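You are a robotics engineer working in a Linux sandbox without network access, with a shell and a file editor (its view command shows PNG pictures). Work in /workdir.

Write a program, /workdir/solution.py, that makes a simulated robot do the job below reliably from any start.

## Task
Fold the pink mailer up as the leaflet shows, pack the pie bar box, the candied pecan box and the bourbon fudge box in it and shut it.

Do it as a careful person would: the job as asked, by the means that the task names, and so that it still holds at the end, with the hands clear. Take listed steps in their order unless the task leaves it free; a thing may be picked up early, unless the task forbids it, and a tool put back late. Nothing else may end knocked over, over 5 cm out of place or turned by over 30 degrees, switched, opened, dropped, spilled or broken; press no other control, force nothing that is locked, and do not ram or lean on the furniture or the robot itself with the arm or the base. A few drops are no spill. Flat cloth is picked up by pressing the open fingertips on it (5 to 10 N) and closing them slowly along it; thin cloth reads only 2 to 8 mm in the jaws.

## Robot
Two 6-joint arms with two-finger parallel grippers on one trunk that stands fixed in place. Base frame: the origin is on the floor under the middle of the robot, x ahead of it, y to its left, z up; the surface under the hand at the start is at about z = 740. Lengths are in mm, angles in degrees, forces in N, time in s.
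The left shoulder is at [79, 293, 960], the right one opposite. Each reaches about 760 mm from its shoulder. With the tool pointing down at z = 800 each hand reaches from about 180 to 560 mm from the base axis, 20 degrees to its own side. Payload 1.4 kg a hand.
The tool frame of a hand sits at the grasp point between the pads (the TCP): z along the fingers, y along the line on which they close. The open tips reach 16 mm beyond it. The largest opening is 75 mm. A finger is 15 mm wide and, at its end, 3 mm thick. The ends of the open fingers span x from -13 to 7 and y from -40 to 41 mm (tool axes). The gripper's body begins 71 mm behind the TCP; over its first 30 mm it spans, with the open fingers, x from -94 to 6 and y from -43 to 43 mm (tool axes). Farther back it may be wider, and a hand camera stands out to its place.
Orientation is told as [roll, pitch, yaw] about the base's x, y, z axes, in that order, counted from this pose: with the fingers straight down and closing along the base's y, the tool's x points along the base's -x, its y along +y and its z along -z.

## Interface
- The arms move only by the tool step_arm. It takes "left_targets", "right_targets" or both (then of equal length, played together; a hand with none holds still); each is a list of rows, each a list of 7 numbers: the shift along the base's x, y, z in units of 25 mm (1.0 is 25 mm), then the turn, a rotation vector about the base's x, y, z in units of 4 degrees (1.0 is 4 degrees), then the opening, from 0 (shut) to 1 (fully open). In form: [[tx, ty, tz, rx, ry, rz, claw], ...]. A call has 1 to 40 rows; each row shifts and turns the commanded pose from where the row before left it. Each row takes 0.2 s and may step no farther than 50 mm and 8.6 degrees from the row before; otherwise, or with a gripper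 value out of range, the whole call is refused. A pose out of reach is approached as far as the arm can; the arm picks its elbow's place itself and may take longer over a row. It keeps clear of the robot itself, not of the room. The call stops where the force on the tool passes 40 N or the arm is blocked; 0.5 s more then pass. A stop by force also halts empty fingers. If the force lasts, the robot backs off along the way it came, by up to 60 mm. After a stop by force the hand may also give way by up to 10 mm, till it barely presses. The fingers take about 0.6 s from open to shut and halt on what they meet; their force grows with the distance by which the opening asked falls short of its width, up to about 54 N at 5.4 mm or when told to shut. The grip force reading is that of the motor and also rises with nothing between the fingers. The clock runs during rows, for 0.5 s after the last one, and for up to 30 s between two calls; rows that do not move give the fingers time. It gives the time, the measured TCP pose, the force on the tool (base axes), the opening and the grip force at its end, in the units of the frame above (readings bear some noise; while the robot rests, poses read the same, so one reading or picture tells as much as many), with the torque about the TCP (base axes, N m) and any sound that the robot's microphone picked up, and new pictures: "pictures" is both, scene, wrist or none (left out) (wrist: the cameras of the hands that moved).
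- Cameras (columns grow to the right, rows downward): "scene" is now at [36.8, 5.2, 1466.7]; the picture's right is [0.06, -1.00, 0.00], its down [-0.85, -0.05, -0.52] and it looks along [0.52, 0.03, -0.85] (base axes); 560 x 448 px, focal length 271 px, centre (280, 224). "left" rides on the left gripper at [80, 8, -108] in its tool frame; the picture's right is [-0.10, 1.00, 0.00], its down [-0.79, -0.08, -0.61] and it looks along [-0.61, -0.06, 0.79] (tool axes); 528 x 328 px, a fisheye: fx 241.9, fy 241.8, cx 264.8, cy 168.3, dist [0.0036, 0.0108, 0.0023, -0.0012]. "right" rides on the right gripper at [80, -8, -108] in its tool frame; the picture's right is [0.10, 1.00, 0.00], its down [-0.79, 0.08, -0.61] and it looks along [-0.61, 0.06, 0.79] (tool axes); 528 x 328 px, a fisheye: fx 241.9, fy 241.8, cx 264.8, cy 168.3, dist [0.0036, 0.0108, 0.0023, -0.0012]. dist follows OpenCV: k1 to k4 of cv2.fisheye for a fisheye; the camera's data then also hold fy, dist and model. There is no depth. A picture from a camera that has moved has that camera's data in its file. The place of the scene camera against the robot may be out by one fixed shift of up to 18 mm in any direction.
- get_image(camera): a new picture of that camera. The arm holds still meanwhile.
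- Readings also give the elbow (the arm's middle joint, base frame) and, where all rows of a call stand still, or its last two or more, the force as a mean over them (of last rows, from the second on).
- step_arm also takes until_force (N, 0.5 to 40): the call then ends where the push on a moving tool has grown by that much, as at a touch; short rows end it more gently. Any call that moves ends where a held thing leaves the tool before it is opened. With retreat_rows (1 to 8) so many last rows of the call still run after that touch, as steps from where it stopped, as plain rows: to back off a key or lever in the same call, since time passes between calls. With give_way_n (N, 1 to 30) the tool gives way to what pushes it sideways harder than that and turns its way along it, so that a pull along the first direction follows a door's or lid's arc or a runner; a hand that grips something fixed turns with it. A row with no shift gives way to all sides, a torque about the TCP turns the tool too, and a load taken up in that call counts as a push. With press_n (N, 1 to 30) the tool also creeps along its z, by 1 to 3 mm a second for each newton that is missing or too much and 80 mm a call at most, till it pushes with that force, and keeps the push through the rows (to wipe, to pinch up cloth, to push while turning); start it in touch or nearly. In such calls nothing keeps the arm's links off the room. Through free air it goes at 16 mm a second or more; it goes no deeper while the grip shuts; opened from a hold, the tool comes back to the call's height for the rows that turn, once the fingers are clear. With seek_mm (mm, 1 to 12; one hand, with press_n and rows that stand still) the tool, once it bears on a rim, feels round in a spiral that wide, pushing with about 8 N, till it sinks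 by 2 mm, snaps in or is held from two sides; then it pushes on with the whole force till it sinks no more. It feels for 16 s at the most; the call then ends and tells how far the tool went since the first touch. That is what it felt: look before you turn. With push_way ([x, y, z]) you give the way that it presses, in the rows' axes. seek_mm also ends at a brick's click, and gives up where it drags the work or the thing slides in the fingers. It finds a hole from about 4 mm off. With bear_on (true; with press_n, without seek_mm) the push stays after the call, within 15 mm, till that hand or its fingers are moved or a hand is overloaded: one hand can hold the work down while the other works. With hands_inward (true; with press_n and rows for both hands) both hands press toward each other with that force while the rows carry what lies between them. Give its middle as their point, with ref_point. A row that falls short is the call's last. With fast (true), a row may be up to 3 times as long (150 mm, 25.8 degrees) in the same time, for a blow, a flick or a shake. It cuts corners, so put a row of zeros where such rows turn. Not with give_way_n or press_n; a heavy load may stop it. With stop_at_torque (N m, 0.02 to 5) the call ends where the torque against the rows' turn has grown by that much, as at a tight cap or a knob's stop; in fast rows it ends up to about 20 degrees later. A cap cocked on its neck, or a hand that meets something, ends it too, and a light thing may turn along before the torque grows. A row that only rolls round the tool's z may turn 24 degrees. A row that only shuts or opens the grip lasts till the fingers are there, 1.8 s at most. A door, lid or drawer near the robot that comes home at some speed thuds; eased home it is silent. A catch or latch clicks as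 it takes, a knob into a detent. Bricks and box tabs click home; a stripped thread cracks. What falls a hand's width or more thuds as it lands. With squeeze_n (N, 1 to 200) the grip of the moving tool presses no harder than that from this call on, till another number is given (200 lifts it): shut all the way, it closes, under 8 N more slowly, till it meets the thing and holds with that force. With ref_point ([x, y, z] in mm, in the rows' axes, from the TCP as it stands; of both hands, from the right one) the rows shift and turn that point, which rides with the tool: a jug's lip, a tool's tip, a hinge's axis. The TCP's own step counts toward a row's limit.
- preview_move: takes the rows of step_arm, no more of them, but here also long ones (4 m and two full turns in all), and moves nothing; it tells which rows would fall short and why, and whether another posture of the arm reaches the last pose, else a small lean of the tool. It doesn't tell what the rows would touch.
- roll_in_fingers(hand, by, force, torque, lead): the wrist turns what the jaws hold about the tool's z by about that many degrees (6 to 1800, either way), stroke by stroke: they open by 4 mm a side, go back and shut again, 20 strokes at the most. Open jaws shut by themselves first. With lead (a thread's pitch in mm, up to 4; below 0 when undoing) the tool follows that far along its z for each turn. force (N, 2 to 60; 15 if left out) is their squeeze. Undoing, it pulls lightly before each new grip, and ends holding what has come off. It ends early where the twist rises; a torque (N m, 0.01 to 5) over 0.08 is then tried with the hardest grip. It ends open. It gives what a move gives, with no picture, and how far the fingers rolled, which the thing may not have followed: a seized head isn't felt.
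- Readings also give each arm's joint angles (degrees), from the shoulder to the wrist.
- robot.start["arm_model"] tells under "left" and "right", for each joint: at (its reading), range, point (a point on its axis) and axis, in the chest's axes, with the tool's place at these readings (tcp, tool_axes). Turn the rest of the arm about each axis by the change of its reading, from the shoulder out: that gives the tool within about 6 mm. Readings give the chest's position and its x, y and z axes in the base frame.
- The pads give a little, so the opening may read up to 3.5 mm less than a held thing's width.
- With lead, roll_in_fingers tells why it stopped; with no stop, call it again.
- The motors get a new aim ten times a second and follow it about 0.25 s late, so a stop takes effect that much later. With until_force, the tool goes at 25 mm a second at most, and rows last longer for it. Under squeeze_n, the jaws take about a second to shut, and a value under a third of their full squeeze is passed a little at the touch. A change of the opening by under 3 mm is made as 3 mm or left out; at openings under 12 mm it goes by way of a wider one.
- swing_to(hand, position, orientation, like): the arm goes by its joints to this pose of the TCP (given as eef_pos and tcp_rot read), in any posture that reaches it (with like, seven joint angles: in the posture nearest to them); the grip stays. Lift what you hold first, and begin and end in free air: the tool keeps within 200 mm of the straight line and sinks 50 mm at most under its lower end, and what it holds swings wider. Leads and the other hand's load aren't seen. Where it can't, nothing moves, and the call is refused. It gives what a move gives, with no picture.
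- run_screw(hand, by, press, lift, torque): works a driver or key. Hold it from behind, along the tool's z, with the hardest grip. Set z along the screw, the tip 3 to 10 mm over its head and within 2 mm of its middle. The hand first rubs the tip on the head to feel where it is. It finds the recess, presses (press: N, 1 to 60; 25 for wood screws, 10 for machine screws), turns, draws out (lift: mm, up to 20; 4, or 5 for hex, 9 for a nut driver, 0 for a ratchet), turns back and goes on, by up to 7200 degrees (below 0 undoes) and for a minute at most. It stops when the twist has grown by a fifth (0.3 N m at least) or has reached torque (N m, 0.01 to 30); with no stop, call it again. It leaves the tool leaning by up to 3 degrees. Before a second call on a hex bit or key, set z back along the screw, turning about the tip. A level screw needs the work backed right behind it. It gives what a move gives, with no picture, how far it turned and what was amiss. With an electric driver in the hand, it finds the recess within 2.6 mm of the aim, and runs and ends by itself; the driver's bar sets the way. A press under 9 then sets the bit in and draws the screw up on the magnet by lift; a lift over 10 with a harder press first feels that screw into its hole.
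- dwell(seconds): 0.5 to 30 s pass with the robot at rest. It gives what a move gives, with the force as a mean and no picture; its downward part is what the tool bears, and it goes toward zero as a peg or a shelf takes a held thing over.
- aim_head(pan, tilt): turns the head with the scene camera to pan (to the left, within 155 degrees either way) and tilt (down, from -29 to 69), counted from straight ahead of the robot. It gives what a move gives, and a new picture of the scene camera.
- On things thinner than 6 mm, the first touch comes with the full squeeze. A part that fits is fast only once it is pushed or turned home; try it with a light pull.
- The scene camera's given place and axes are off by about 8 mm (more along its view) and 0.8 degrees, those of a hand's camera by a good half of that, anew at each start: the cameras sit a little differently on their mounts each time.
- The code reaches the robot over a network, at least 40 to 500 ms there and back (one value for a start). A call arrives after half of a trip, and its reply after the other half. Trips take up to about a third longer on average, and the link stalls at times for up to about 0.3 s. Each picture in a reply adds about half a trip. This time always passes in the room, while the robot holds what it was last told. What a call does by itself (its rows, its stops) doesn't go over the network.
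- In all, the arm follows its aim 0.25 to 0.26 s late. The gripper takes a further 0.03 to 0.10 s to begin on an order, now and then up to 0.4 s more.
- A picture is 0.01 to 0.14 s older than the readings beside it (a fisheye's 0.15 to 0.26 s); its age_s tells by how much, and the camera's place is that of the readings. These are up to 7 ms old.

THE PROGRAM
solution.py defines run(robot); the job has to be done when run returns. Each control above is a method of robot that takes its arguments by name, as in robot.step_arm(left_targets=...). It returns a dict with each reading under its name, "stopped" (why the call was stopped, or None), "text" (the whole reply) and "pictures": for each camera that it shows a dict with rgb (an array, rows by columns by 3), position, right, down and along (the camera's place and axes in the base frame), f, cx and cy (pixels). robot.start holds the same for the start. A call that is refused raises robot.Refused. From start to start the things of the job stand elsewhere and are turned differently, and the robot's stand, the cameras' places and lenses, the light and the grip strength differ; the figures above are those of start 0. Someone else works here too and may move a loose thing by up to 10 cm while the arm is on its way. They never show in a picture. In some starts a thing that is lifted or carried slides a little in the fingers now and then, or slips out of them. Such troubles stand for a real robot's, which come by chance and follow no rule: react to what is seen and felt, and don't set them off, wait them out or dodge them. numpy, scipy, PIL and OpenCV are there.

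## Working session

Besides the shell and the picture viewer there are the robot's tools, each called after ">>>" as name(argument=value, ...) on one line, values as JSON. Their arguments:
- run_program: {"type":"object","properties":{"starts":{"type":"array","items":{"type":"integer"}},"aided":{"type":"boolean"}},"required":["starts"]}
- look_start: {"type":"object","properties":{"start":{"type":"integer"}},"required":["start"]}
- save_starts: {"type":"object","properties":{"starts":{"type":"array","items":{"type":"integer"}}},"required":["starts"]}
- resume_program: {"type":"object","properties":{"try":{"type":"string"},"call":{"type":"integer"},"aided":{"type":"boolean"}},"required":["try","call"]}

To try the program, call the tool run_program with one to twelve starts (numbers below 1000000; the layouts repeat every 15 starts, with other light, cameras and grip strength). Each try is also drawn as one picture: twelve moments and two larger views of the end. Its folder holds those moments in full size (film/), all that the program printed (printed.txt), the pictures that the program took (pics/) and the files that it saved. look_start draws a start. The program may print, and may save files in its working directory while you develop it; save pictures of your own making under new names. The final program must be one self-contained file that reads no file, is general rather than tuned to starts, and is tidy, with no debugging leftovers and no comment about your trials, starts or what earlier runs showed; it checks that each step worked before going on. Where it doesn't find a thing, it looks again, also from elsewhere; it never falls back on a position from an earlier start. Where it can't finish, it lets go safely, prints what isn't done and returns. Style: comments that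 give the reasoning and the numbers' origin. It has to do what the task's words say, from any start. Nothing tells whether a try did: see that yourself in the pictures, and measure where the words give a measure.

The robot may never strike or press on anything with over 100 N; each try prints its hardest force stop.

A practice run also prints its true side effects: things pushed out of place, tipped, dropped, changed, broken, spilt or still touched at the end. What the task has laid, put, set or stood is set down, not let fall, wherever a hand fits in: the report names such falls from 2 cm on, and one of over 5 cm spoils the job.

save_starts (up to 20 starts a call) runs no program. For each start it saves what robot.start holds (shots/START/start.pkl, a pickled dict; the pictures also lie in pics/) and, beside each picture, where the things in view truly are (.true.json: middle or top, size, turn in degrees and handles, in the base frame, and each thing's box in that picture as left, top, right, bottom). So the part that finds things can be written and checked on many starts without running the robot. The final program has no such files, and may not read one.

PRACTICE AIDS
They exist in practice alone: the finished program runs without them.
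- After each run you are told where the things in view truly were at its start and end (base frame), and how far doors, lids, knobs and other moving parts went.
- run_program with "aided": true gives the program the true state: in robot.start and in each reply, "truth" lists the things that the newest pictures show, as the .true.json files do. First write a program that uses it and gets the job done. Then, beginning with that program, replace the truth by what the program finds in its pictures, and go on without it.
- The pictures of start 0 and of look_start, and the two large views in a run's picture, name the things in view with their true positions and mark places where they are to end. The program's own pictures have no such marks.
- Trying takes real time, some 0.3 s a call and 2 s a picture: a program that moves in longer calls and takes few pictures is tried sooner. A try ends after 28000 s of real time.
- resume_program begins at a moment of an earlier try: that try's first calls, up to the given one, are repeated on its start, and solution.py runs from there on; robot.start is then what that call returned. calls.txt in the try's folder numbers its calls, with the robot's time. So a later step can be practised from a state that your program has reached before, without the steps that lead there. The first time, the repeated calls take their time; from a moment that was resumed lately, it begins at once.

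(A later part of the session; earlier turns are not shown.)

```bash
cd /workdir && cat src/p4.py
```

```text
# -------------------------------------------------------------------------------------- looking


def post(s):
    """Where a hand waits between steps: beside the mailer, its camera looking at it from the side."""
    return Way((385, s * 255, 960), lean(s, 30, 8, 75))


def aside(s):
    """Where an arm hides nothing of the table from the head's camera."""
    return Way((255, s * 540, 950), lean(s, 8, 8))


def look_from(bot, place, pictures='both'):
    """Brings both hands to place(side); the two still rows let the arms settle before the pictures."""
    bot.go({s: place(s) for s in HAND}, step=40, turn=8, hold=2, pictures=pictures)
    return list(bot.views().values())


def find_blank(bot):
    """Finds the flat blank with the head's camera, turning the head if need be."""
    for pan, tilt in ((0, 58), (0, 50), (20, 58), (-20, 58), (0, 66)):
        bot.go({s: aside(s) for s in HAND}, step=40, turn=8)
        bot.reply = bot.robot.aim_head(pan=pan, tilt=tilt)
        view = bot.views()[0]
        bot.box = Box(search_pose([view], Box()))
        if fit_edges([view], bot.box, spreads(10, .01), (10, 1), (6, 4, 3, 2))[1] > .6:
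            return
    raise Failed('the flat mailer is not to be seen')


# Tip x, y from the hands' midline, height, tilt, fwd, yaw: poses as varied as those of the work to come.
CALIBRATION_POSES = ((400, 170, 170, 25, 10, 20), (380, 130, 120, 25, 12, 75), (450, 140, 80, 55, 15, 85),
                     (440, 120, 70, 58, 25, 0), (340, 150, 60, 50, 5, -15), (330, 120, 70, 12, 8, 0),
                     (470, 110, 90, 5, 30, 10), (420, 140, 110, 0, 5, 80), (350, 160, 100, 40, 25, 45),
                     (460, 170, 60, 20, 5, -20), (390, 110, 150, 45, 0, 10), (430, 120, 60, 30, 20, 55))


def calibrate(bot):
    """Finds the joints' offsets and the cameras' mounts from pictures of the flat blank.

    The read poses of the hands are off by up to 6 degrees, the folds need them within about 2 mm. Each
    picture tells how its camera must move for the blank's outline to fit; these moves are explained by six
    offsets and a mount per arm, the head camera's mount and the blank's pose (33 unknowns)."""
    for s in HAND:
        bot.arm[s].offsets = np.zeros(6)
    bot.mount = {s: np.zeros(6) for s in bot.mount}
    find_blank(bot)
    midline = np.clip(bot.box.to_base((50, 0, 0))[1], -60, 60)
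    shots = [bot.reply]
    for k, (x, y, z, *angles) in enumerate(CALIBRATION_POSES):
        shift = midline + (0, 50, -50)[k % 3]
        bot.go({s: Way((x, shift + s * y, TABLE + z), lean(s, *angles), 30) for s in HAND},
               step=35, turn=8, hold=2, pictures='wrist', may_stop=True)
        shots.append(bot.reply)
    view = look_from(bot, aside, 'scene')[0]
    last, box = bot.reply, bot.box.but()
    if np.linalg.norm(search_pose([view], box)[:2] - box.pose[:2]) > 18:
        raise Failed('the mailer was moved during the calibration')
    first = {1: 0, -1: 12, 0: 24}
    prior = np.diag(1 / np.r_[np.tile([2.5] * 6 + [4] * 3 + [.6] * 3, 2), [8] * 3, [.8] * 3, [20, 20, 3]] ** 2)
    x = np.zeros(33)
    for reaches in ((14, 8, 5, 3, 3), (6, 4, 3, 2)):
        data = []
        for bot.reply in shots:
            for s, view in bot.views().items():
                p, R, J = view.p, view.R, np.zeros((6, 33))
                if reaches[0] > 10:
                    lock_on(view, bot.box)
                info, matched = fit_edges([view], bot.box.but(), spreads(.01, .01), (15, 5), reaches)
                if matched < .6:
                    continue
                if s:
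                    _, _, points, axes = bot.arm[s].fk(bot.joints(s))
                    J[:, first[s]:first[s] + 6] = np.vstack([np.radians(np.cross(axes, p - points)).T, axes.T])
                m = first[s] + 6 * abs(s)
                J[:3, m:m + 3] = J[3:, m + 3:m + 6] = R
                J[:2, 30:32] = -np.eye(2)
                J[:, 32] = -np.r_[np.radians(np.cross(UP, p - bot.box.to_base((0, 0, 0)))), UP]
                # The joints' play leaves each picture about 0.6 mm and 0.2 degrees off on its own.
                cover = np.linalg.inv(info[-6:, -6:] + 1e-4 * np.eye(6)) + np.diag([.36] * 3 + [.04] * 3)
                data.append((s, J, np.r_[view.p - p, to_rv(view.R @ R.T)], np.linalg.inv(cover)))
        d = np.zeros(33)
        for k in range(6):
            misses = [(y - J @ d) @ W @ (y - J @ d) for _, J, y, W in data]
            rows = [(J, y, W / (1 + min(k, 1) * miss / 20)) for (_, J, y, W), miss in zip(data, misses)]
            d = np.linalg.solve(prior + sum(J.T @ W @ J for J, _, W in rows),
                                sum(J.T @ W @ y for J, y, W in rows) - prior @ x)
        x += d
        bot.box.state[:3] += d[30:]
        for s, m in first.items():
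            bot.mount[s] = bot.mount[s] + d[m + 6 * abs(s):][:6]
            if s:
                bot.arm[s].offsets = bot.arm[s].offsets + d[m:m + 6]
    bot.reply = last
    agreeing = [s for (s, *_), miss in zip(data, misses) if miss < 30]
    if min(agreeing.count(s) for s in HAND) < 7:
        raise Failed('the calibration pictures disagree')


def survey(bot, *creases):
    """Measures the mailer from both posts and the head; creases names those that may be far from expected."""
    views = look_from(bot, post)
    bot.matched, bot.box = measure(views, bot.box, creases)
    bot.box.state[2] = wrap(bot.box.state[2])
    bot.resync(*HAND)
    if abs(bot.box.pose[2]) < 30 and bot.box['lid'] < 5:       # the cameras see into the mailer
        for name in sorted(bot.brought):
            pose = find_good(views, name, bot.box, inside=True)
            if pose is not None:
                # In the mailer's shade a good is seen only to about 10 mm and 12 degrees; the hand knew better.
                seen = V(*bot.box.from_base(V(*pose[:2], TABLE))[:2], wrap(2 * (pose[2] - bot.box.pose[2])) / 2)
                if name not in bot.packed or (abs(seen - bot.packed[name]) > (18, 14, 25)).any():
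                    bot.packed[name] = seen
            elif name in bot.packed:
                locate_goods(bot, [name])
                if name in bot.goods:
                    del bot.packed[name]


def via(bot, s, *ways, **options):
    return bot.go({s: list(ways)}, **options)


def withdraw(bot):
    """Backs both hands out from wherever they are: along the fingers, which taper, then over the lid."""
    for s in (bot.busy, -bot.busy):
        here = bot.here(s)
        if min(np.linalg.norm(here.p - place(s).p) for place in (post, aside)) < 30:
            continue
        if here.w == 0 and holds_good(bot, s):
            lower(bot, s, here.but((TABLE + 10 - here.p[2]) * UP))
        here = bot.here(s).but(w=min(75, bot.width(s) + 8))
        via(bot, s, here, hold=2, may_stop=True, squeeze_n=200)
        via(bot, s, here.but(-110 * here.R[:, 2]), step=12, may_stop=True)
        x, y, _ = bot.tip(s)
        if s * y < 120:
            via(bot, s, Way((min(x, 360), y, 990), lean(s, 50, 10)), step=15, may_stop=True)
        via(bot, s, post(s), may_stop=True)


# ---------------------------------------------------------------------------------------- goods

WORK_ZONE = (-365, 330)         # y between which the blank and the fingers sweep the table


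def locate_goods(bot, names):
    """Finds these goods on the table with the arms aside, turning the head for any that it misses."""
    for name in names:
        bot.goods.pop(name, None)
    bot.go({s: aside(s) for s in HAND}, step=40, turn=8)
    for pan in (0, 25, -25):
        bot.reply = bot.robot.aim_head(pan=pan, tilt=58)
        views = [bot.views()[0]]
        for name in set(names) - set(bot.goods):
            pose = find_good(views, name, bot.box)
            if pose is not None:
                bot.goods[name] = pose
        if set(names) <= set(bot.goods):
            break
    if pan:
        bot.reply = bot.robot.aim_head(pan=0, tilt=58)


def grip_way(s, pose, fwd, z=TABLE):
    """Jaws round a good that lies at pose, the tool pointing along it by fwd.

    The pads reach ahead of a leaning tip, so the tip goes 12 mm short of the middle, 10 mm over the ground."""
    Z = yawed(pose[2])
    return Way(V(*pose[:2], z) + Z @ V(-12, 0, 10), Z @ lean(s, 0, fwd), 72)


def plate_gap(arm, way):
    """How far the gripper, its camera and the wrist stay ahead of the robot's own plate."""
    q, _ = arm.ik(way.tcp(), way.R, arm.q0)
    corners = np.vstack(arm_solids(arm, q, way.w, False)[:5])
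    return corners[corners[:, 2] < PLATE[:, 2].max() + 25, 0].min() - PLATE[:, 0].max() + 10


def choose_grip(bot, pose, leans):
    """The hand, the good's pose as seen from the end that is gripped, and the lean; None if out of reach."""
    s = 1 if pose[1] > 0 else -1
    options = []
    for flip in (0, 180):
        for rank, fwd in enumerate(leans):
            way = grip_way(s, pose + (0, 0, flip), fwd)
            room = min(min(bot.arm[s].slack(w), plate_gap(bot.arm[s], w)) for w in (way, way.but(120 * UP)))
            if room > 3:
                options.append((min(room, 12) - 3 * rank, flip, fwd))
    if options:
        _, flip, fwd = max(options)
        return s, pose + (0, 0, flip), fwd


def rake(bot, pose):
    """Draws a good that no grip reaches toward the shoulder, with the fingertips behind it."""
    s = 1 if pose[1] > 0 else -1
    away = V(*pose[:2], 0) - V(*bot.arm[s].points[0, :2], 0)
    heading = np.degrees(np.arctan2(away[1], away[0]))
    u, skew = unit(away), heading - pose[2]
    edge = min(GOOD[0] / 2 / (abs(cos(skew)) + 1e-6), (GOOD[1] / 2 + 12 * abs(cos(skew))) / (abs(sin(skew)) + 1e-6))
    for fwd in (25, 33, 40, 46):        # beyond 46 degrees the hand's camera would touch the table
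        behind = Way(V(*pose[:2], TABLE + 9) + u * (edge + 16 + fwd / 4), yawed(heading) @ lean(s, 0, fwd), 20)
        if bot.arm[s].slack(behind.but(30 * UP)) > -1:
            break
    via(bot, s, behind.but(70 * UP - 60 * u), behind.but(30 * UP), may_stop=True)
    drawn = behind.but(-u * np.clip(np.linalg.norm(away) - 430, 60, 140))
    via(bot, s, behind, drawn, drawn.but(10 * u + 5 * UP), drawn.but(80 * UP + 10 * u), step=12, may_stop=True)


def pick(bot, name, leans):
    """Grips and lifts a good. Gives the hand and its lean, or None if no grip with these leans reaches it."""
    for _ in range(3):
        choice = choose_grip(bot, bot.goods[name], leans)
        if choice is None:
            return None
        s, pose, fwd = choice
        way = grip_way(s, pose, fwd)
        via(bot, s, way.but(120 * UP), way.but(60 * UP), step=35, turn=8, hold=2, pictures='wrist')
        # Someone may have moved it meanwhile, and the hand's camera sees it better anyway.
        seen = find_good([bot.views()[s]], name, bot.box)
        if seen is None:
            raise Failed(f'the {name} box is not where it was')
        bot.goods[name] = seen
        if np.linalg.norm(seen[:2] - pose[:2]) < 25:
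            break
    way = grip_way(s, V(*seen[:2], pose[2] + wrap(2 * (seen[2] - pose[2])) / 2), fwd)
    via(bot, s, way.but(30 * UP), way, step=12, hold=1)
    via(bot, s, way.but(w=0), hold=4, squeeze_n=16)
    convey(bot, s, way.but(35 * UP, w=0))
    return s, fwd


def holds_good(bot, s):
    return 39 < bot.width(s) < 51


def convey(bot, s, *ways, **options):
    """Moves a gripped good and checks that it is still between the jaws."""
    if not via(bot, s, *ways, may_stop=True, **options) or not holds_good(bot, s):
        raise Failed('the good is not in the hand, or it met something')


def lower(bot, s, way):
    """Lowers a gripped good to way, or until it touches down; tells whether it got there."""
    via(bot, s, way.but(-3 * UP), step=5, hold=1, may_stop=True, until_force=9)
    return bot.tip(s)[2] < way.p[2] + 9


def gap_to(pose, others):
    """Least distance on the table from a good's centre line to these outlines, less half the good's width."""
    line = [V(*pose[:2]) + t * V(cos(pose[2]), sin(pose[2])) for t in (-30, 0, 30)]
    return min(-cv2.pointPolygonTest(cv2.convexHull(P[:, :2].astype(np.float32)), tuple(p), True)
               for P in others for p in line) - GOOD[1] / 2


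def in_the_way(pose):
    y = good_corners(pose)[:, 1]
    return y.max() > WORK_ZONE[0] and y.min() < WORK_ZONE[1]


def lay_aside(bot, name, s, fwd):
    """Sets the good in the hand down beside the work zone, lengthwise, where it is easy to grip again."""
    others = outlines(bot.box) + [good_corners(pose) for other, pose in bot.goods.items() if other != name]
    spots = [V(x, y, 0) for y in ((420, 500) if s > 0 else (-440, -400)) for x in (420, 370, 480)]
    way = grip_way(s, max(spots, key=lambda pose: min(gap_to(pose, others), 45)), fwd).but(w=0)
    convey(bot, s, way.but(35 * UP), way.but(15 * UP), step=20)
    lower(bot, s, way)
    bot.brought.discard(name)
    here = bot.here(s).but(w=68)
    via(bot, s, here, here, here.but(70 * UP), step=15, squeeze_n=200)


def park(bot, name):
    held = pick(bot, name, (27, 15, 36, 4, -6))
    if held is None:
        rake(bot, bot.goods[name])
    else:
        lay_aside(bot, name, *held)


def clear_table(bot):
    """Parks every good that lies where the mailer is to be folded."""
    for _ in range(9):
        locate_goods(bot, GOODS)
        names = [name for name, pose in bot.goods.items() if in_the_way(pose)]
        if not names:
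            return
        try:
            park(bot, max(names, key=lambda name: abs(bot.goods[name][1])))
        except Failed:
            withdraw(bot)


# --------------------------------------------------------------------------- moving the mailer

ACROSS = V(408, 30, -90)        # lid to the right: each long crease lies between the hands
AHEAD = V(430, 0, 0)            # lid away from the robot: each side faces a hand
NEAR = V(382, 0, 0)             # the same, with the wings in reach
SHUT = V(392, 45, -87)          # lid to the right again: one hand is before the tuck flap, one behind the lid

DRAG_SPOTS = [(x, s * y) for s in HAND for x, y in
              ((-92, 128), (92, 128), (207, 120), (280, 45), (0, 205), (0, 135), (-95, 55), (190, 45))]


def drag(bot, goal):
    """One stroke of both fingertips pressed on the flat blank, toward the goal pose.

    Finger and table grip the card about equally, so the fingers must be far apart and on small flaps to turn
    it, and about a tenth of the turn is lost. They keep 285 mm ahead, where there is always table."""
    box = bot.box
    spots = [spot for spot in DRAG_SPOTS if spot[0] < 251 or box['tuck'] < 10]      # not on a creased tuck flap
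    pivot, end = box.to_base((50, 0, 0)), Box(goal).to_base((50, 0, 0)) - (7, 0, 0)     # loaded tips creep ahead
    turns = {np.clip(1.12 * wrap(goal[2] - box.pose[2]), -most, most) for most in (75, 55, 35, 15, 0)}
    best = (-np.inf,)
    for turn, shift in [(turn, part * (end - pivot)) for turn in turns for part in (1, .6, .3)]:
        paths = np.array([[pivot + t * shift + yawed(t * turn) @ (box.to_base((*spot, CARD)) - pivot)
                           for t in np.linspace(0, 1, 9)] for spot in spots])
        usable = {s: paths[(paths[..., 0].min(1) > 285) & (paths[..., 0].max(1) < 580)
                           & (np.linalg.norm(paths[..., :2] - bot.arm[s].points[0, :2], axis=2).max(1) < 550)]
                  for s in HAND}
        for left in usable[1]:
            for right in usable[-1]:
                apart = (left - right)[:, 1].min()
                span = min(np.linalg.norm(left[0] - right[0]), 400)
                score = abs(turn) + np.linalg.norm(shift) / 3 + span / 3 + apart / 20
                if apart > 160 and score > best[0]:
                    best = (score, {1: left, -1: right}, turn / 1.12, shift)
    if len(best) == 1:
        raise Failed('no place to press on the blank')
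    _, path, turn, shift = best

    def way(s, k):
        p = path[s][k]
        return Way(p, lean(s, 8 + max(0, 100 - s * p[1]) / 8, np.interp(p[0], [400, 600], [0, 25])))

    bot.go({s: way(s, 0).but(30 * UP) for s in HAND}, step=35, turn=8)
    bot.go({s: way(s, 0).but(F=-7 * UP) for s in HAND}, step=10, hold=1)
    for s in HAND:      # each millimetre of error in height is 2 N, so the height is taken from the touch
        path[s][:, 2] = bot.tip(s)[2]
    bot.go({s: [way(s, k).but(F=5 * unit(path[s][k] - path[s][k - 1]) - 10 * UP) for k in range(1, 9)]
            for s in HAND}, step=14, hold=1)
    bot.go({s: [bot.here(s).but(z * UP) for z in (3, 45)] for s in HAND}, step=12)
    yaw = box.pose[2] + turn
    box.state[:3] = (*(pivot + shift - yawed(yaw) @ V(50, 0, 0))[:2], yaw)


def front_grip(box, y, flip, tilt, up=38):
    """Jaws astride the front wall at Y = y, so far up the wall, leaning along it by tilt."""
    R = box.axes @ rv(0, box['front'] - 90, 0) @ rv(tilt, 0, 0) @ yawed(flip) @ DOWNWARD
    return Way(box.to_base(box.on('front', -64 - up, y, 0)), R)


def seize(bot, s, way, squeeze):
    via(bot, s, way.but(-80 * way.R[:, 2], w=40), step=35, turn=8)
    via(bot, s, way.but(w=40), step=20)
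    via(bot, s, way, hold=3, squeeze_n=squeeze)
    if not 1 < bot.width(s) < 8:
        raise Failed('the front wall is not between the jaws')


def let_go(bot, s):
    here = bot.here(s).but(w=40)
    via(bot, s, here, here, here.but(-80 * here.R[:, 2]), squeeze_n=200)


def carry(bot, goal):
    """Pinches the front wall and slides the mailer as far toward the goal pose as one wrist can turn."""
    box = bot.box
    change = V(*(goal[:2] - box.pose[:2]), wrap(goal[2] - box.pose[2]))
    stages = [box.but(box.pose + t * change) for t in np.linspace(0, 1, 7)]
    options = []
    for s in HAND:
        for grip in [(s * 45, flip, tilt) for flip in (90, -90) for tilt in (0, 12, -12, 24, -24)]:
            ways = [front_grip(stage, *grip) for stage in stages]
            room = [bot.arm[s].slack(way) if s * way.p[1] > -45 else -1
                    for way in [front_grip(box, *grip, up=118)] + ways]
            n = (np.minimum.accumulate(room) > 6).sum()
            options.append((n, min(*room[:max(n, 1)], 20) - abs(grip[2]) / 4, s, ways))
    n, _, s, ways = max(options, key=lambda option: option[:2])
    if n < 3:
        raise Failed('the front wall is out of reach')

    def overhead(way):
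        """Higher than the tuck flap (230 mm), which the hand must pass; up there the wrist has to lean."""
        return Way((*way.p[:2], TABLE + 250), rv(-s * 20, -20, 0) @ way.R, 40)

    via(bot, s, post(s).but(30 * UP), overhead(ways[0]), step=35, turn=8, may_stop=True)
    seize(bot, s, ways[0], 30)
    via(bot, s, *[way.but(2 * UP) for way in ways[1:n - 1]], step=12, turn=4, hold=1)
    bot.box = stages[n - 2]
    let_go(bot, s)
    via(bot, s, overhead(bot.here(s)), post(s).but(30 * UP), step=35, turn=8, may_stop=True)
```

```bash
cd /workdir && cat src/p3.py && cat src/dbg.py
```

```text
# --------------------------------------------------------------------------------------- motion

STIFFNESS = V(300, 350, 400, 13, 15, 9)     # of the joints' servos, N m / rad, measured by pressing on the table


class Failed(Exception):
    """A step did not go as it should; the hands back out and the state is measured anew."""


class Bot:
    """The robot in calibrated coordinates, with what is known of the mailer and the goods."""

    def __init__(self, robot):
        self.robot, self.reply = robot, robot.start
        self.arm = {s: Arm(robot.start, hand) for s, hand in HAND.items()}
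        self.mount = {s: np.zeros(6) for s in (1, -1, 0)}       # each camera's shift and turn; 0 is the head's
        self.box = Box()
        self.station = 0            # the box's yaw for which the tool axes given to way() hold as they are
        self.clicks = 0
        self.aim = {s: self.read_pose(s) for s in HAND}
        self.opening = {s: min(75., self.width(s)) for s in HAND}
        self.target = {s: self.here(s) for s in HAND}
        self.busy = 1               # the hand that moved last
        self.grip_point = None      # where the holding fingertip was when the box's place was last updated
        self.goods = {}             # poses of the goods on the table
        self.brought = set()        # the goods that have been carried to the mailer
        self.packed = {}            # poses, in the box frame, of those that lie in it
        self.latched = set()        # the sides whose tabs were heard to click
        self.tries = {}

    def read(self, s, name):
        return np.array(self.reply[f'{HAND[s]}_{name}'], float)

    def read_pose(self, s):
        turn = Rotation.from_euler('xyz', self.read(s, 'tcp_rot'), degrees=True).as_matrix()
        return self.read(s, 'eef_pos'), turn @ DOWNWARD

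    def joints(self, s):
        return self.read(s, 'joint angles')[self.arm[s].used]

    def width(self, s):
        return float(self.read(s, 'width'))

    def force(self, s):
        return self.read(s, 'ft_force')

    def pose(self, s):
        return self.arm[s].shifted(*self.read_pose(s), self.joints(s), self.arm[s].offsets)

    def tip(self, s, finger=0):
        p, R = self.pose(s)
        return p + R @ (TIP + V(0, finger * self.width(s) / 2, 0))

    def here(self, s):
        return Way(self.tip(s), self.pose(s)[1], self.opening[s])

    def way(self, p, R, w=0., finger=0, F=(0, 0, 0)):
        """A waypoint whose place and force are given in the box frame."""
        return Way(self.box.to_base(p), yawed(self.box.pose[2] - self.station) @ R, w, finger, self.box.axes @ V(*F))

    def order(self, s, way):
        """The pose to command for a waypoint: beyond it by as much as the soft joints yield to its force."""
        arm = self.arm[s]
        q, _ = arm.ik(way.tcp(), way.R, self.joints(s))
        _, _, points, axes = arm.fk(q)
        torque = np.cross(axes, (way.p - points) / 1000) @ way.F
        return arm.shifted(way.tcp(), way.R, q, np.degrees(torque / STIFFNESS) - arm.offsets)

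    def go(self, ways, step=25, turn=6, hold=0, may_stop=False, **options):
        """Moves the hands through their waypoints ({side: Way or list}) together, a row at most step mm and
        turn degrees, then holds for so many rows. Raises Failed on a stop unless may_stop."""
        ways = {s: w if isinstance(w, list) else [w] for s, w in ways.items()}
        rows, legs = {s: [] for s in ways}, []
        self.busy = list(ways)[-1]
        for k in range(max(map(len, ways.values()))):
            leg = {s: w[min(k, len(w) - 1)] for s, w in ways.items()}
            moves = {}
            for s, way in leg.items():
                p, R = self.order(s, way)
                moves[s] = (p - self.aim[s][0], to_rv(R @ self.aim[s][1].T), self.opening[s], way.w)
                self.aim[s], self.opening[s] = (p, R), way.w
            n = max(int(max(np.linalg.norm(d) / step, np.linalg.norm(r) / turn)) + 1 for d, r, _, _ in moves.values())
            for s, (d, r, w0, w1) in moves.items():
                rows[s] += [[*d / n / 25, *r / n / 4, (w0 + (w1 - w0) * (i + 1) / n) / 75] for i in range(n)]
            legs += [leg] * n
        for s in rows:
            rows[s] += [[0] * 6 + [self.opening[s] / 75]] * hold
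        legs += legs[-1:] * hold
        for first in range(0, len(legs), 40):
            call = {HAND[s] + '_targets': [[*map(float, row[:6]), float(np.clip(row[6], 0, 1))]
                                           for row in rows[s][first:first + 40]] for s in rows}
            call.update({k: v for k, v in options.items() if k != 'pictures' or first + 40 >= len(legs)})
            self.reply = self.robot.step_arm(**call)
            self.clicks += self.reply['text'].count('click')
            stopped = self.reply['stopped'] or ('out of reach' if 'out of reach' in self.reply['text'] else '')
            done = min(first + 40, len(legs))
            if stopped:
                row = re.search(r'row (\d+)', self.reply['stopped'] or self.reply['text'])
                done = min(done, first + int(row.group(1))) if row else done
            self.target.update(legs[done - 1])
            if stopped:
                self.opening.update({s: 75 * rows[s][done - 1][6] for s in rows})
                break
        if not stopped:
            return True
        # After a stop the robot takes the poses that it has reached as its commands.
        for s in HAND if self.reply['stopped'] else ways:
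            self.aim[s] = self.read_pose(s)
        if 'held thing' in stopped and not may_stop:
            # A flap that slips from between the jaws ends a call too; it is no obstacle.
            rest = [leg for k, leg in enumerate(legs[done - 1:]) if k == 0 or leg is not legs[done + k - 2]]
            ways = {s: [leg.get(s, self.target[s]) for leg in rest] for s in HAND}
            return self.go(ways, step, turn, hold, **options)
        if not may_stop:
            raise Failed(stopped)
        return False

    def resync(self, *sides):
        """Rows are relative, and a stop leaves the command some millimetres from where it is reckoned to be.
        A swing to the reckoned pose makes it exact again. These hands must be at rest in free air."""
        for s in sides:
            (p, R), (p1, R1) = self.aim[s], self.read_pose(s)
            if np.linalg.norm(p - p1) > 3 or np.linalg.norm(to_rv(R @ R1.T)) > .9:     # more than friction leaves
                angles = Rotation.from_matrix(R @ DOWNWARD).as_euler('xyz', degrees=True)
                with contextlib.suppress(self.robot.Refused):
                    self.reply = self.robot.swing_to(hand=HAND[s], position=p.tolist(), orientation=angles.tolist(),
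                                                     like=self.read(s, 'joint angles').tolist())

    def camera(self, s, picture):
        """Calibrated place and axes of the head's camera (s = 0) or of a hand's."""
        p = V(*picture['position'])
        R = Rotation.from_matrix(np.array([picture[k] for k in ('right', 'down', 'along')]).T).as_matrix()
        if s:
            (p0, R0), (p1, R1) = self.read_pose(s), self.pose(s)
            p, R = p1 + R1 @ R0.T @ (p - p0), R1 @ R0.T @ R
        return p + R @ self.mount[s][:3], R @ rv(*self.mount[s][3:])

    def views(self):
        """The pictures of the last reply, {0: head, 1: left, -1: right}, with the robot masked out."""
        views = {}
        for s, name in ((0, 'scene'), *HAND.items()):
            picture = self.reply['pictures'].get(name)
            if picture is not None:
                views[s] = View(picture, *self.camera(s, picture))
                solids = [] if s else [PLATE]
                for k, arm in self.arm.items():
                    solids += arm_solids(arm, self.joints(k) + arm.offsets, self.width(k), k == s)
                views[s].hide(solids)
        return views


# ================================================================ development harness (not in the final file)
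import pickle, sys, time, traceback, base64
LOG = []; OUT = []; G = dict(n=0, truth={}, gauge=np.zeros(3), t0=time.time())
TN = {'lid': 'lid', 'tuck flap': 'tuck', 'front wall': 'front', 'back wall': 'back'}
for _sd in ('left', 'right'):
    for _a, _b in (('inner wall', 'inner'), ('wall top', 'top'), ('outer wall', 'outer'), ('lid wing', 'wing'), ('back ear', 'back ear'), ('front ear', 'front ear')): TN[_sd + ' ' + _a] = _sd + ' ' + _b
def short(n): w = n.split(); return n[:2] if len(w) == 1 else w[0][0].upper() + (w[1][:2] if len(w) == 2 else w[1][0] + 'e')
def say(*a, loud=False):
    OUT.append(' '.join(map(str, a)))
    if loud: print(OUT[-1])
def true_box(T=None):
    b = Box(); b.tilt = 0
    for t in (T or G['truth']).values():
        if t['name'] == 'pink mailer': b.state[:3] = V(*t['centre'][:2], wrap(t['yaw'] + 90)); b.tilt = t['tilt']
        if 'now' in t and t['name'][12:] in TN: b[TN[t['name'][12:]]] = t['now']
    return b
def fmt(v): return ','.join(f'{x:.0f}' for x in v)
def state_line(b, names=None): return f"M[{fmt(b.pose)}]" + (f"t{b.tilt}" if getattr(b, 'tilt', 0) else '') + ' ' + ' '.join(f'{short(n)}{b[n]:.0f}' for n in NAMES[1:] if abs(b[n]) > 2 and (names is None or n in names))
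def caller():
    f = sys._getframe(1); o = []
    while f:
        if f.f_code.co_name not in ('go', 'via', '_via', '<listcomp>', 'call', 'caller', 'convey', 'look_from', 'work', 'run', '<lambda>', 'wrapped') and f.f_code.co_name in globals(): o.append(f'{f.f_code.co_name}:{f.f_lineno}')
        f = f.f_back
    return o[0] if o else ''
class Spy:
    def __init__(s, robot): s.r = robot; s.start = robot.start; s.Refused = robot.Refused; s.bot = None
    def __getattr__(s, name):
        def call(**kw):
            who = caller(); extra = name == 'step_arm' and 'pictures' not in kw and FILM and who.split(':')[0] in FILM and all(r[-1][:6] == [0] * 6 for k, r in kw.items() if k.endswith('targets'))
            if extra: kw['pictures'] = FILM_CAMS
            if type(s.r).__name__ == 'Fake': s.r.tag = who
            r = getattr(s.r, name)(**kw); G['n'] += 1
            if type(s.r).__name__ == 'Fake': return r
            seen = [t['name'][12:] for t in r.get('truth', [])] if r.get('pictures') else []
            if seen: G['truth'].update({t['name']: t for t in r['truth']})
            d = dict(r); d.update(n=G['n'], tag=who, T=dict(G['truth'])); d['pictures'] = {k: {**p, 'rgb': cv2.imencode('.jpg' if extra else '.png', np.ascontiguousarray(p['rgb'][..., ::-1]))[1].ravel()} for k, p in (r.get('pictures') or {}).items()}; LOG.append(d)
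            b = s.bot; old = b.reply; b.reply = r; o = f"{G['n']} {who}"; tb = true_box(); ref = tb.but(tb.pose + G['gauge']) if seen else b.box
            for k in HAND:
                if HAND[k] + '_targets' in kw or r['stopped']: o += f" {HAND[k][0]}[{fmt(ref.from_base(b.tip(k)))}]F[{fmt(b.force(k) @ ref.axes)}]w{b.width(k):.0f}"
            b.reply = old
            if seen: o += ' ' + state_line(tb, [TN.get(n) for n in seen])
            note = [l[:120] for l in r['text'].split('\n') if ' hand' in l or 'sound' in l or 'heard' in l or 'click' in l]
            say(o, *note)
            if r['stopped'] and 'held' not in r['stopped'] or 'out of reach' in r['text']: say('  !', G['n'], who, note[0][:100] if note else '', loud=True)
            return r
        return call
def snapshot(bot): return pickle.dumps({**{k: v for k, v in bot.__dict__.items() if k not in ('robot', 'reply', 'arm', 'target', 'box')}, 'offsets': {s: bot.arm[s].offsets for s in HAND}, 'state': bot.box.state, 'gauge': G['gauge'], 'n': G['n']})
def restore(bot, blob):
    d = pickle.loads(blob); bot.box = Box(); bot.box.state = d.pop('state'); G['gauge'] = d.pop('gauge'); G['n'] = d.pop('n')
    for s, o in d.pop('offsets').items(): bot.arm[s].offsets = o
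    bot.__dict__.update(d); bot.packed = dict(bot.packed); bot.latched = bot.latched if isinstance(bot.latched, set) else {s for s, n in bot.latched.items() if n}; bot.target = {s: post(s) for s in HAND}
_survey = survey
def survey(bot, *creases):
    before = bot.box.state.copy(); t = time.time(); _survey(bot, *creases); last = [r for r in LOG if r.get('pictures') or r is LOG[0]][-1]; last.update(before=before, creases=creases)
    tb = true_box()
    if G['truth']:
        if not G['gauge'].any(): G['gauge'] = V(*(bot.box.pose - tb.pose)[:2], wrap(bot.box.pose[2] - tb.pose[2]))
        e = bot.box.state - tb.state; e[:3] -= G['gauge']; e[2] = wrap(e[2])
        seen = [TN.get(t['name'][12:]) for t in last.get('truth', [])]
        bad = {n: e[2 + k] for k, n in enumerate(NAMES) if k and n in seen and abs(e[2 + k]) > 6}
        say(f"== {G['n']} {G.get('step', '')} {state_line(tb)} | m{bot.matched:.2f} e[{fmt(e[:3])}]", *[f'{short(n)}{v:+.0f}' for n, v in bad.items()])
        if CHEAT:
            if abs(e[:3]).max() > 6: bot.box.state[:3] -= e[:3]
            for n, v in bad.items():
                if abs(v) > 10: bot.box[n] = tb[n]
    else: say(f"== {G['n']} {G.get('step', '')} {state_line(bot.box)} | m{bot.matched:.2f}")
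    if bot.packed or 'pack' in G.get('step', ''):
        ref = tb.but(tb.pose + G['gauge']); o = f"{G['n']}   packed"
        for n in GOODS:
            t = G['truth'].get(n + ' box')
            if t: o += f" {n[:3]} T[{fmt(tb.from_base(V(*t['centre'])))},{wrap(2 * (t['yaw'] + 90 - tb.pose[2])) / 2:.0f}]t{t['tilt']}"
            if n in bot.packed: o += f"[{fmt(bot.packed[n])}]"
        say(o)
    LOG[-1]['snap'] = snapshot(bot); G['step'] = ''
    if STOP and STOP(bot): raise SystemExit
def _wrap(f):
    def wrapped(bot, *a):
        G['step'] = f.__name__ + (str([x for x in a if not isinstance(x, np.ndarray)]) if a else ''); G.setdefault('path', []).append(G['step'].replace('[]', '').replace(' ', ''))
        try: return f(bot, *a)
        except Failed as e: G['step'] += ' FAILED'; say('  FAILED', G['n'], G['step'], str(e)[:70], loud=True); raise
    wrapped.__name__ = f.__name__; return wrapped
for _n in 'calibrate park drag carry prise_lid crease_tuck crease_front raise_walls fold_ear crease_side roll_side open_lid fold_wing pack spread shut press_lid reopen'.split():
    if _n in globals(): globals()[_n] = _wrap(globals()[_n])
_locate = locate_goods
def locate_goods(bot, names):
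    _locate(bot, names); o = f"-- {G['n']} goods"
    for n in names:
        t = G['truth'].get(n + ' box'); p = bot.goods.get(n)
        o += f" {n[:3]} " + ('NONE' if p is None else f'[{fmt(p)}]') + (f"e[{fmt([*(p[:2] - t['centre'][:2]), wrap(2 * (p[2] - t['yaw'] - 90)) / 2])}]" if t and p is not None else '')
    say(o); LOG[-1]['snap0'] = snapshot(bot)
_run, _Bot = run, Bot
def Bot(robot): robot.bot = _Bot(robot); return robot.bot
def run(robot):
    spy = Spy(robot)
    try:
        if RESUME:
            bot = Bot(spy); restore(bot, base64.b64decode(RESUME))
            try: survey(bot, *NAMES[1:]); work(bot)
            except Failed as e: print('Not finished:', e)
        else: _run(spy)
    except SystemExit: pass
    except Exception: print(traceback.format_exc()[-900:])
    finally:
        if type(robot).__name__ != 'Fake':
            pickle.dump(LOG, open('log.pkl', 'wb')); open('trace.txt', 'w').write('\n'.join(OUT) + '\n')
CHEAT = True; FILM = (); FILM_CAMS = 'scene'; RESUME = None; STOP = None
_scan = scan_creases
def scan_creases(views, box, names):
    _scan(views, box, names)
    if sys._getframe(1).f_code.co_name != 'survey': say(G['n'], 'scan', state_line(box, names))
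SPLIT = ()
_via = via
def via(bot, s, *ways, **o):
    if sys._getframe(1).f_code.co_name in SPLIT and 'hold' in o: return all([_via(bot, s, w, **o) for w in ways])
    return _via(bot, s, *ways, **o)
```

```bash
cd /workdir && for s in 11 3 6 17 19; do echo "--- $s"; grep -E "packed|FAILED|  !" runs/084_start$s/trace.txt | cut -c1-220 | tail -12; done; echo; grep -n "== " runs/084_start12/trace.txt | cut -c1-220 | sed -n 4,20p
```

```text
--- 11
== 319 pack['bourbon fudge'] FAILED M[389,3,-4] fr90 ba89 li-23 tu44 Lfe90 Lbe90 Lwi98 Lou90 Lto83 Lin96 Rfe90 Rbe90 Rwi98 Rou90 Rto82 Rin97 | m0.84 e[-1,1,0] Lto+7 Lin+6 Rto+13
319   packed pie T[0,55,13,-4]t0[3,52,0] can T[7,-49,13,4]t0[3,-52,0] bou T[71,-430,10,5]t0
  ! 327 lower:971 stopped in row 4 (right hand): the force on the tool changed by as much as was asked; the commanded 
  ! 330 lower:971 stopped in row 5 (right hand): the force on the tool changed by as much as was asked; the commanded 
  FAILED 331 pack['bourbon fudge'] FAILED the good came down on something
== 335 pack['bourbon fudge'] FAILED M[389,3,-4] fr90 ba89 li-23 tu44 Lfe90 Lbe90 Lwi98 Lou90 Lto83 Lin96 Rfe90 Rbe90 Rwi98 Rou90 Rto82 Rin97 | m0.84 e[-1,2,0] Lto+7 Rto+14
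335   packed pie T[0,55,13,-4]t0[3,52,0] can T[7,-49,13,4]t0[3,-52,0] bou T[72,-431,10,5]t0
  ! 343 lower:971 stopped in row 4 (right hand): the force on the tool changed by as much as was asked; the commanded 
  ! 346 lower:971 stopped in row 5 (right hand): the force on the tool changed by as much as was asked; the commanded 
  FAILED 347 pack['bourbon fudge'] FAILED the good came down on something
== 351 pack['bourbon fudge'] FAILED M[389,3,-4] fr90 ba89 li-23 tu44 Lfe90 Lbe90 Lwi98 Lou90 Lto83 Lin96 Rfe90 Rbe90 Rwi98 Rou90 Rto82 Rin97 | m0.83 e[-1,2,0] Lto+7 Rto+13
351   packed pie T[0,55,13,-4]t0[3,52,0] can T[7,-49,13,4]t0[3,-52,0] bou T[71,-429,10,5]t0
--- 3
  FAILED 309 pack['bourbon fudge'] FAILED the good is not in the hand, or it met something
== 313 pack['bourbon fudge'] FAILED M[386,-9,-4] fr90 ba89 li-26 tu45 Lfe90 Lbe90 Lwi98 Lou90 Lto82 Lin98 Rfe90 Rbe90 Rwi98 Rou90 Rto85 Rin94 | m0.89 e[1,2,0] Lto+9 Rto+11
313   packed pie T[1,53,13,-5]t0[3,52,0] can T[1,-50,13,5]t0[3,-52,0] bou T[127,-383,10,11]t0
  ! 321 lower:971 stopped in row 8 (right hand): the force on the tool changed by as much as was asked; the commanded 
326   packed pie T[1,53,13,-5]t0 can T[2,-53,13,5]t0[3,-52,0] bou T[5,0,13,0]t0[3,0,0]
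330   packed pie T[2,72,13,0]t0[34,92,72] can T[4,-71,13,0]t0[3,-52,0] bou T[9,27,13,0]t0[8,25,0]
338   packed pie T[2,72,13,0]t0[34,92,72] can T[3,-72,13,0]t0[3,-52,0] bou T[9,26,13,0]t0[8,25,0]
346   packed pie T[2,72,13,0]t0[34,92,72] can T[3,-70,13,0]t0[3,-52,0] bou T[9,26,13,0]t0[8,25,0]
356   packed pie T[2,71,13,0]t0[34,92,72] can T[3,-70,13,0]t0[3,-52,0] bou T[8,25,13,0]t0[8,25,0]
367   packed pie T[3,70,13,0]t0[34,92,72] can T[4,-70,13,0]t0[3,-52,0] bou T[9,24,13,0]t0[8,25,0]
378   packed pie T[2,69,13,0]t0[34,92,72] can T[4,-70,13,-1]t0[3,-52,0] bou T[9,23,13,0]t0[8,25,0]
389   packed pie T[-2,70,13,0]t0[34,92,72] can T[5,-69,13,0]t0[3,-52,0] bou T[5,25,13,0]t0[8,25,0]
--- 6
  ! 311 lower:971 stopped in row 8 (left hand): the force on the tool changed by as much as was asked; the commanded p
313   packed pie T[-1,35,13,0]t0[3,32,0] can T[74,423,10,3]t0 bou T[56,-438,10,2]t0
  FAILED 319 pack['candied pecan'] FAILED the good is not in the hand, or it met something
== 323 pack['candied pecan'] FAILED M[394,1,-2] fr90 ba89 li-26 tu46 Lfe90 Lbe90 Lwi99 Lou90 Lto83 Lin97 Rfe90 Rbe90 Rwi99 Rou90 Rto82 Rin97 | m0.84 e[-1,1,0] Lin+7 Rto+9
323   packed pie T[-1,35,13,0]t0[3,32,0] can T[127,468,10,1]t0 bou T[56,-438,10,2]t0
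333   packed pie T[-1,35,13,0]t0[3,32,0] can T[5,-28,13,0]t0[3,-32,0] bou T[56,-438,10,2]t0
338   packed pie T[0,54,13,-2]t0[3,52,0] can T[8,-48,13,5]t0[3,-52,0] bou T[56,-438,10,2]t0
  ! 346 lower:971 stopped in row 8 (right hand): the force on the tool changed by as much as was asked; the commanded 
348   packed pie T[0,56,13,-3]t0[3,52,0] can T[8,-50,13,6]t0[3,-52,0] bou T[2,3,13,0]t0[3,0,0]
356   packed pie T[-0,56,13,-3]t0[3,52,0] can T[8,-50,13,6]t0[3,-52,0] bou T[2,3,13,0]t0[3,0,0]
364   packed pie T[-0,56,13,-3]t0[3,52,0] can T[9,-50,13,6]t0[3,-52,0] bou T[2,3,13,0]t0[3,0,0]
375   packed pie T[-0,56,13,-3]t0[3,52,0] can T[8,-50,13,6]t0[3,-52,0] bou T[1,2,13,0]t0[3,0,0]
--- 17
  ! 306 lower:971 stopped in row 8 (left hand): the force on the tool changed by as much as was asked; the commanded p
309   packed pie T[5,35,13,0]t0[3,32,0] can T[-4,420,10,6]t0 bou T[69,-430,10,7]t0
  ! 317 lower:971 stopped in row 8 (left hand): the force on the tool changed by as much as was asked; the commanded p
320   packed pie T[5,35,13,0]t0[3,32,0] can T[6,-30,13,0]t0[3,-32,0] bou T[69,-430,10,7]t0
324   packed pie T[6,54,13,-4]t0[3,52,0] can T[9,-47,13,5]t0[3,-52,0] bou T[69,-430,10,7]t0
  ! 332 lower:971 stopped in row 8 (right hand): the force on the tool changed by as much as was asked; the commanded 
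334   packed pie T[7,55,13,-5]t0[3,52,0] can T[8,-53,13,3]t0[3,-52,0] bou T[4,0,13,-1]t0[3,0,0]
342   packed pie T[7,55,13,-5]t0[3,52,0] can T[8,-52,13,3]t0[3,-52,0] bou T[5,0,13,-1]t0[3,0,0]
350   packed pie T[7,55,13,-4]t0[3,52,0] can T[9,-53,13,4]t0[3,-52,0] bou T[4,1,13,0]t0[3,0,0]
361   packed pie T[7,54,13,-4]t0[3,52,0] can T[9,-53,13,4]t0[3,-52,0] bou T[5,-0,13,0]t0[3,0,0]
--- 19
  ! 23 lower:971 stopped in row 5 (right hand): the force on the tool changed by as much as was asked; the commanded 
  ! 32 lower:971 stopped in row 5 (left hand): the force on the tool changed by as much as was asked; the commanded p
  ! 278 lower:971 stopped in row 8 (left hand): the force on the tool changed by as much as was asked; the commanded p
280   packed pie T[3,34,13,0]t0[3,32,0] can T[-54,498,10,7]t0 bou T[64,-427,10,5]t0
  ! 288 lower:971 stopped in row 8 (left hand): the force on the tool changed by as much as was asked; the commanded p
291   packed pie T[3,34,13,0]t0[3,32,0] can T[4,-30,13,1]t0[3,-32,0] bou T[64,-427,10,5]t0
295   packed pie T[5,54,13,-3]t0[3,52,0] can T[6,-52,13,4]t0[3,-52,0] bou T[64,-427,10,5]t0
  ! 303 lower:971 stopped in row 8 (right hand): the force on the tool changed by as much as was asked; the commanded 
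305   packed pie T[5,54,13,-3]t0[3,52,0] can T[6,-54,13,6]t0[3,-52,0] bou T[4,-1,13,1]t0[3,0,0]
313   packed pie T[5,53,13,-4]t0[3,52,0] can T[5,-54,13,5]t0[3,-52,0] bou T[3,-1,13,0]t0[3,0,0]
321   packed pie T[5,53,13,-3]t0[3,52,0] can T[5,-54,13,5]t0[3,-52,0] bou T[3,-1,13,1]t0[3,0,0]
331   packed pie T[4,54,13,-3]t0[3,52,0] can T[5,-54,13,5]t0[3,-52,0] bou T[3,-1,13,1]t0[3,0,0]

88:== 70 prise_lid M[397,24,-90] li6 | m0.97 e[-1,-1,-0]
104:== 83 crease_tuck M[397,23,-90] li6 tu56 | m0.95 e[-2,-1,-0]
118:== 94 crease_front M[397,23,-90] fr16 li6 tu56 | m0.97 e[-1,-1,-0]
138:== 111 raise_walls M[398,40,-88] fr95 ba90 tu44 Lfe-36 Lbe-20 Rfe-37 Rbe-20 | m0.96 e[-1,-1,-1]
149:== 119 carry[] M[416,4,-17] fr95 ba90 tu50 Lfe-36 Lbe-20 Rfe-37 Rbe-20 | m0.94 e[-1,0,-0]
161:== 128 carry[] M[431,-6,-1] fr95 ba90 tu50 Lfe-36 Lbe-20 Rfe-36 Rbe-20 | m0.96 e[-1,0,-1]
173:== 137 fold_ear[1, -1] M[448,-23,-10] fr95 ba90 tu50 Lfe34 Lbe-20 Rfe-36 Rbe-20 | m0.96 e[-1,-2,-1] Lfe+51
184:== 145 carry[] M[428,-1,-1] fr95 ba90 tu50 Lfe34 Lbe-20 Rfe-35 Rbe-20 | m0.91 e[-2,-1,-0] Lfe+51
196:== 154 fold_ear[1, 1] M[431,1,-1] fr95 ba90 tu50 Lfe32 Lbe80 Rfe-35 Rbe-20 | m0.89 e[-2,-0,-0] Lfe+52
209:== 164 fold_ear[-1, -1] M[434,13,4] fr95 ba90 tu50 Lfe32 Lbe80 Rfe88 Rbe-20 | m0.90 e[-2,0,0] Lfe+52
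221:== 173 fold_ear[-1, 1] M[435,12,4] fr95 ba90 tu50 Lfe32 Lbe80 Rfe88 Rbe-20 | m0.91 e[-2,0,0] Lfe+52
232:== 181 crease_side[-1] M[434,13,5] fr95 ba90 tu50 Lfe32 Lbe80 Rfe87 Rbe-20 Rou21 | m0.93 e[-2,-0,-0] Lfe+52
261:== 207 roll_side[-1] M[431,14,5] fr91 ba88 tu50 Lfe32 Lbe80 Rfe90 Rbe90 Rou90 Rto83 Rin96 | m0.92 e[-0,-2,-0] Lfe+52
272:== 215 crease_side[1] M[433,12,4] fr91 ba88 tu50 Lfe33 Lbe80 Rfe90 Rbe90 Rou90 Rto84 Rin96 | m0.94 e[-1,-1,0] Lfe+52
283:== 223 crease_side[1] M[435,9,5] fr91 ba88 tu50 Lfe33 Lbe80 Lto4 Rfe90 Rbe90 Rou90 Rto84 Rin96 | m0.88 e[-0,-1,-0] tu-16 Lfe+51 Lbe+6 Lto-7
294:== 231 crease_side[1] M[437,6,5] fr91 ba88 tu50 Lfe34 Lbe80 Lto5 Rfe90 Rbe90 Rou90 Rto84 Rin96 | m0.89 e[-1,-1,-1] tu-16 Lfe+50 Lbe+6 Lto-8
304:== 238 crease_side[1] M[439,2,5] fr91 ba88 tu50 Lfe34 Lbe80 Lto6 Rfe90 Rbe90 Rou90 Rto84 Rin96 | m0.85 e[-1,-1,-1] tu-16 Lfe+51 Lbe+7 Lto-9 Rto+12
```

```bash
cd /workdir && grep -nE "^(--|==) 3(1|2|3)" runs/084_start3/trace.txt | cut -c1-200; sed -n '/^def find_good/,$p' src/p2.py; sed -n '/^31[4-9] /p;/^32[0-7] /p' runs/084_start11/trace.txt | cut -c1-200
```

```text
410:== 313 pack['bourbon fudge'] FAILED M[386,-9,-4] fr90 ba89 li-26 tu45 Lfe90 Lbe90 Lwi98 Lou90 Lto82 Lin98 Rfe90 Rbe90 Rwi98 Rou90 Rto85 Rin94 | m0.89 e[1,2,0] Lto+9 Rto+11
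414:-- 315 goods bou [491,-389,9]e[5,11,2]
429:-- 326 goods pie [738,171,84]e[347,127,-87]
430:== 326 pack['bourbon fudge'] M[386,-9,-4] fr90 ba89 li-26 tu45 Lfe90 Lbe90 Lwi98 Lou90 Lto82 Lin98 Rfe90 Rbe90 Rwi98 Rou90 Rto85 Rin94 | m0.88 e[1,2,0]
438:== 330 spread M[385,9,-5] fr90 ba89 li-25 tu45 Lfe90 Lbe90 Lwi98 Lou90 Lto82 Lin98 Rfe90 Rbe90 Rwi98 Rou90 Rto86 Rin94 | m0.91 e[3,1,-0] Lto+9 Rto+11
450:== 338 carry[] M[391,32,-59] fr91 ba89 li-24 tu45 Lfe90 Lbe90 Lwi98 Lou90 Lto82 Lin98 Rfe90 Rbe90 Rwi98 Rou90 Rto86 Rin94 | m0.94 e[1,1,-1] Lto+7 Rto+8
def find_good(views, name, box, inside=False):
    """Pose (x, y, direction of the long side) of a good on the table or in the mailer, or None.

    views[0] does the search, all views refine it."""
    maps = [colour_map(view, name, box, inside) for view in views]
    px, z = 4, TABLE + CARD * inside
    xs, ys = np.arange(170, 790, px), np.arange(-580, 660, px)
    plan = np.stack([*np.meshgrid(xs, ys, indexing='ij'), np.full((len(xs), len(ys)), z + 14)], -1)
    colour, wood = (views[0].pick(a, views[0].project(plan)) for a in maps[0])
    u, v = np.mgrid[-20:21, -20:21] * px
    best = (-9,)
    for yaw in range(0, 180, 12):
        # Distance outside the good's rectangle: its colour within, wood in a ring round it.
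        d = np.maximum(abs(u * cos(yaw) + v * sin(yaw)) - GOOD[0] / 2, abs(v * cos(yaw) - u * sin(yaw)) - GOOD[1] / 2)
        within, ring = (k.astype(np.float32) / k.sum() for k in (d < 0, (d > 10) & (d < 24)))
        score = cv2.filter2D(colour, -1, within - ring / 2) + cv2.filter2D(wood, -1, ring)
        i, j = np.unravel_index(score.argmax(), score.shape)
        best = max(best, (score[i, j], (xs[i], ys[j], yaw)))

    def masks(pose):
        corners = good_corners(pose, z)         # in the mailer, neighbours hide all but the top
        return [view.fill([corners[1::2] if inside else corners], hull=True) for view in views]

    def match(pose):
        return sum(float((mask * m[0]).sum()) for mask, m in zip(masks(pose), maps))

    pose, score = climb(match, best[1], (6, 6, 8), 3)
    shown = sum(np.count_nonzero(mask * m[0]) for mask, m in zip(masks(pose), maps))
    return pose if score > (.1 if inside else .2) * shown and shown > .4 * masks(pose)[0].sum() else None
314 lower:971 l[-174,530,211]F[-1,-1,-0]w0 r[56,-435,8]F[-1,0,2]w46 stopped in row 5 (right hand): the force on the tool changed by as much as was asked; the commanded pose now lies on the
315 lay_aside:996 r[56,-433,77]F[-0,-1,-2]w68
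316 withdraw:859 r[57,-432,76]F[1,-1,-0]w75
317 withdraw:860 r[2,-439,170]F[1,0,-2]w75
318 withdraw:864 r[20,-254,220]F[-4,0,-1]w0
319 survey:828 l[-26,260,221]F[-3,-0,-2]w0 r[21,-251,220]F[-3,0,0]w0 M[389,3,-4] ba89 li-23 tu44 Lwi98 Lou90 Lto83 Lin96 Rwi98 Rou90 Rto82 Rin97
319 scan M[386,-1,-5] fr91 ba91 li-25 tu46 Lfe86 Lbe85 Lwi99 Lou98 Lto91 Lin104 Rfe82 Rbe89 Rwi97 Rou95 Rto98 Rin98
319 scan M[386,-1,-5] fr91 ba91 li-25 tu46 Lfe86 Lbe85 Lwi99 Lou98 Lto91 Lin104 Rfe82 Rbe89 Rwi97 Rou95 Rto98 Rin98
319 scan M[386,-1,-5] fr91 ba91 li-25 tu46 Lfe86 Lbe85 Lwi99 Lou98 Lto91 Lin104 Rfe82 Rbe89 Rwi97 Rou95 Rto98 Rin98
319 scan M[386,-1,-5] fr91 ba91 li-25 tu46 Lfe86 Lbe85 Lwi99 Lou98 Lto91 Lin104 Rfe82 Rbe89 Rwi97 Rou95 Rto98 Rin98
319 scan M[385,-1,-5] fr91 ba89 li-24 tu46 Lfe86 Lbe85 Lwi99 Lou98 Lto91 Lin104 Rfe82 Rbe89 Rwi97 Rou91 Rto98 Rin98
319 scan M[385,-1,-5] fr91 ba89 li-24 tu46 Lfe86 Lbe85 Lwi99 Lou98 Lto91 Lin104 Rfe82 Rbe89 Rwi97 Rou91 Rto98 Rin98
319   packed pie T[0,55,13,-4]t0[3,52,0] can T[7,-49,13,4]t0[3,-52,0] bou T[71,-430,10,5]t0
320 locate_goods:876 l[-176,530,209]F[-2,-2,-1]w0 r[-83,-547,211]F[-2,3,-2]w0
321 locate_goods:878 M[389,3,-4] 
322 pick:944 r[60,-424,71]F[-2,-0,1]w72 M[389,3,-4] fr90 ba89 li-23 tu44 Rwi98 Rou90 Rto82 Rin97
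323 pick:953 r[57,-433,11]F[0,0,0]w72
324 pick:954 r[57,-433,10]F[0,-0,1]w46
325 pick:955 r[55,-433,44]F[-1,2,-2]w46
326 pack:1488 r[-10,-1,43]F[-0,0,1]w46
327 lower:971 l[-176,530,209]F[0,0,0]w0 r[-9,-1,36]F[-0,0,1]w46 stopped in row 4 (right hand): the force on the tool changed by as much as was asked; the commanded pose now lies on the
```

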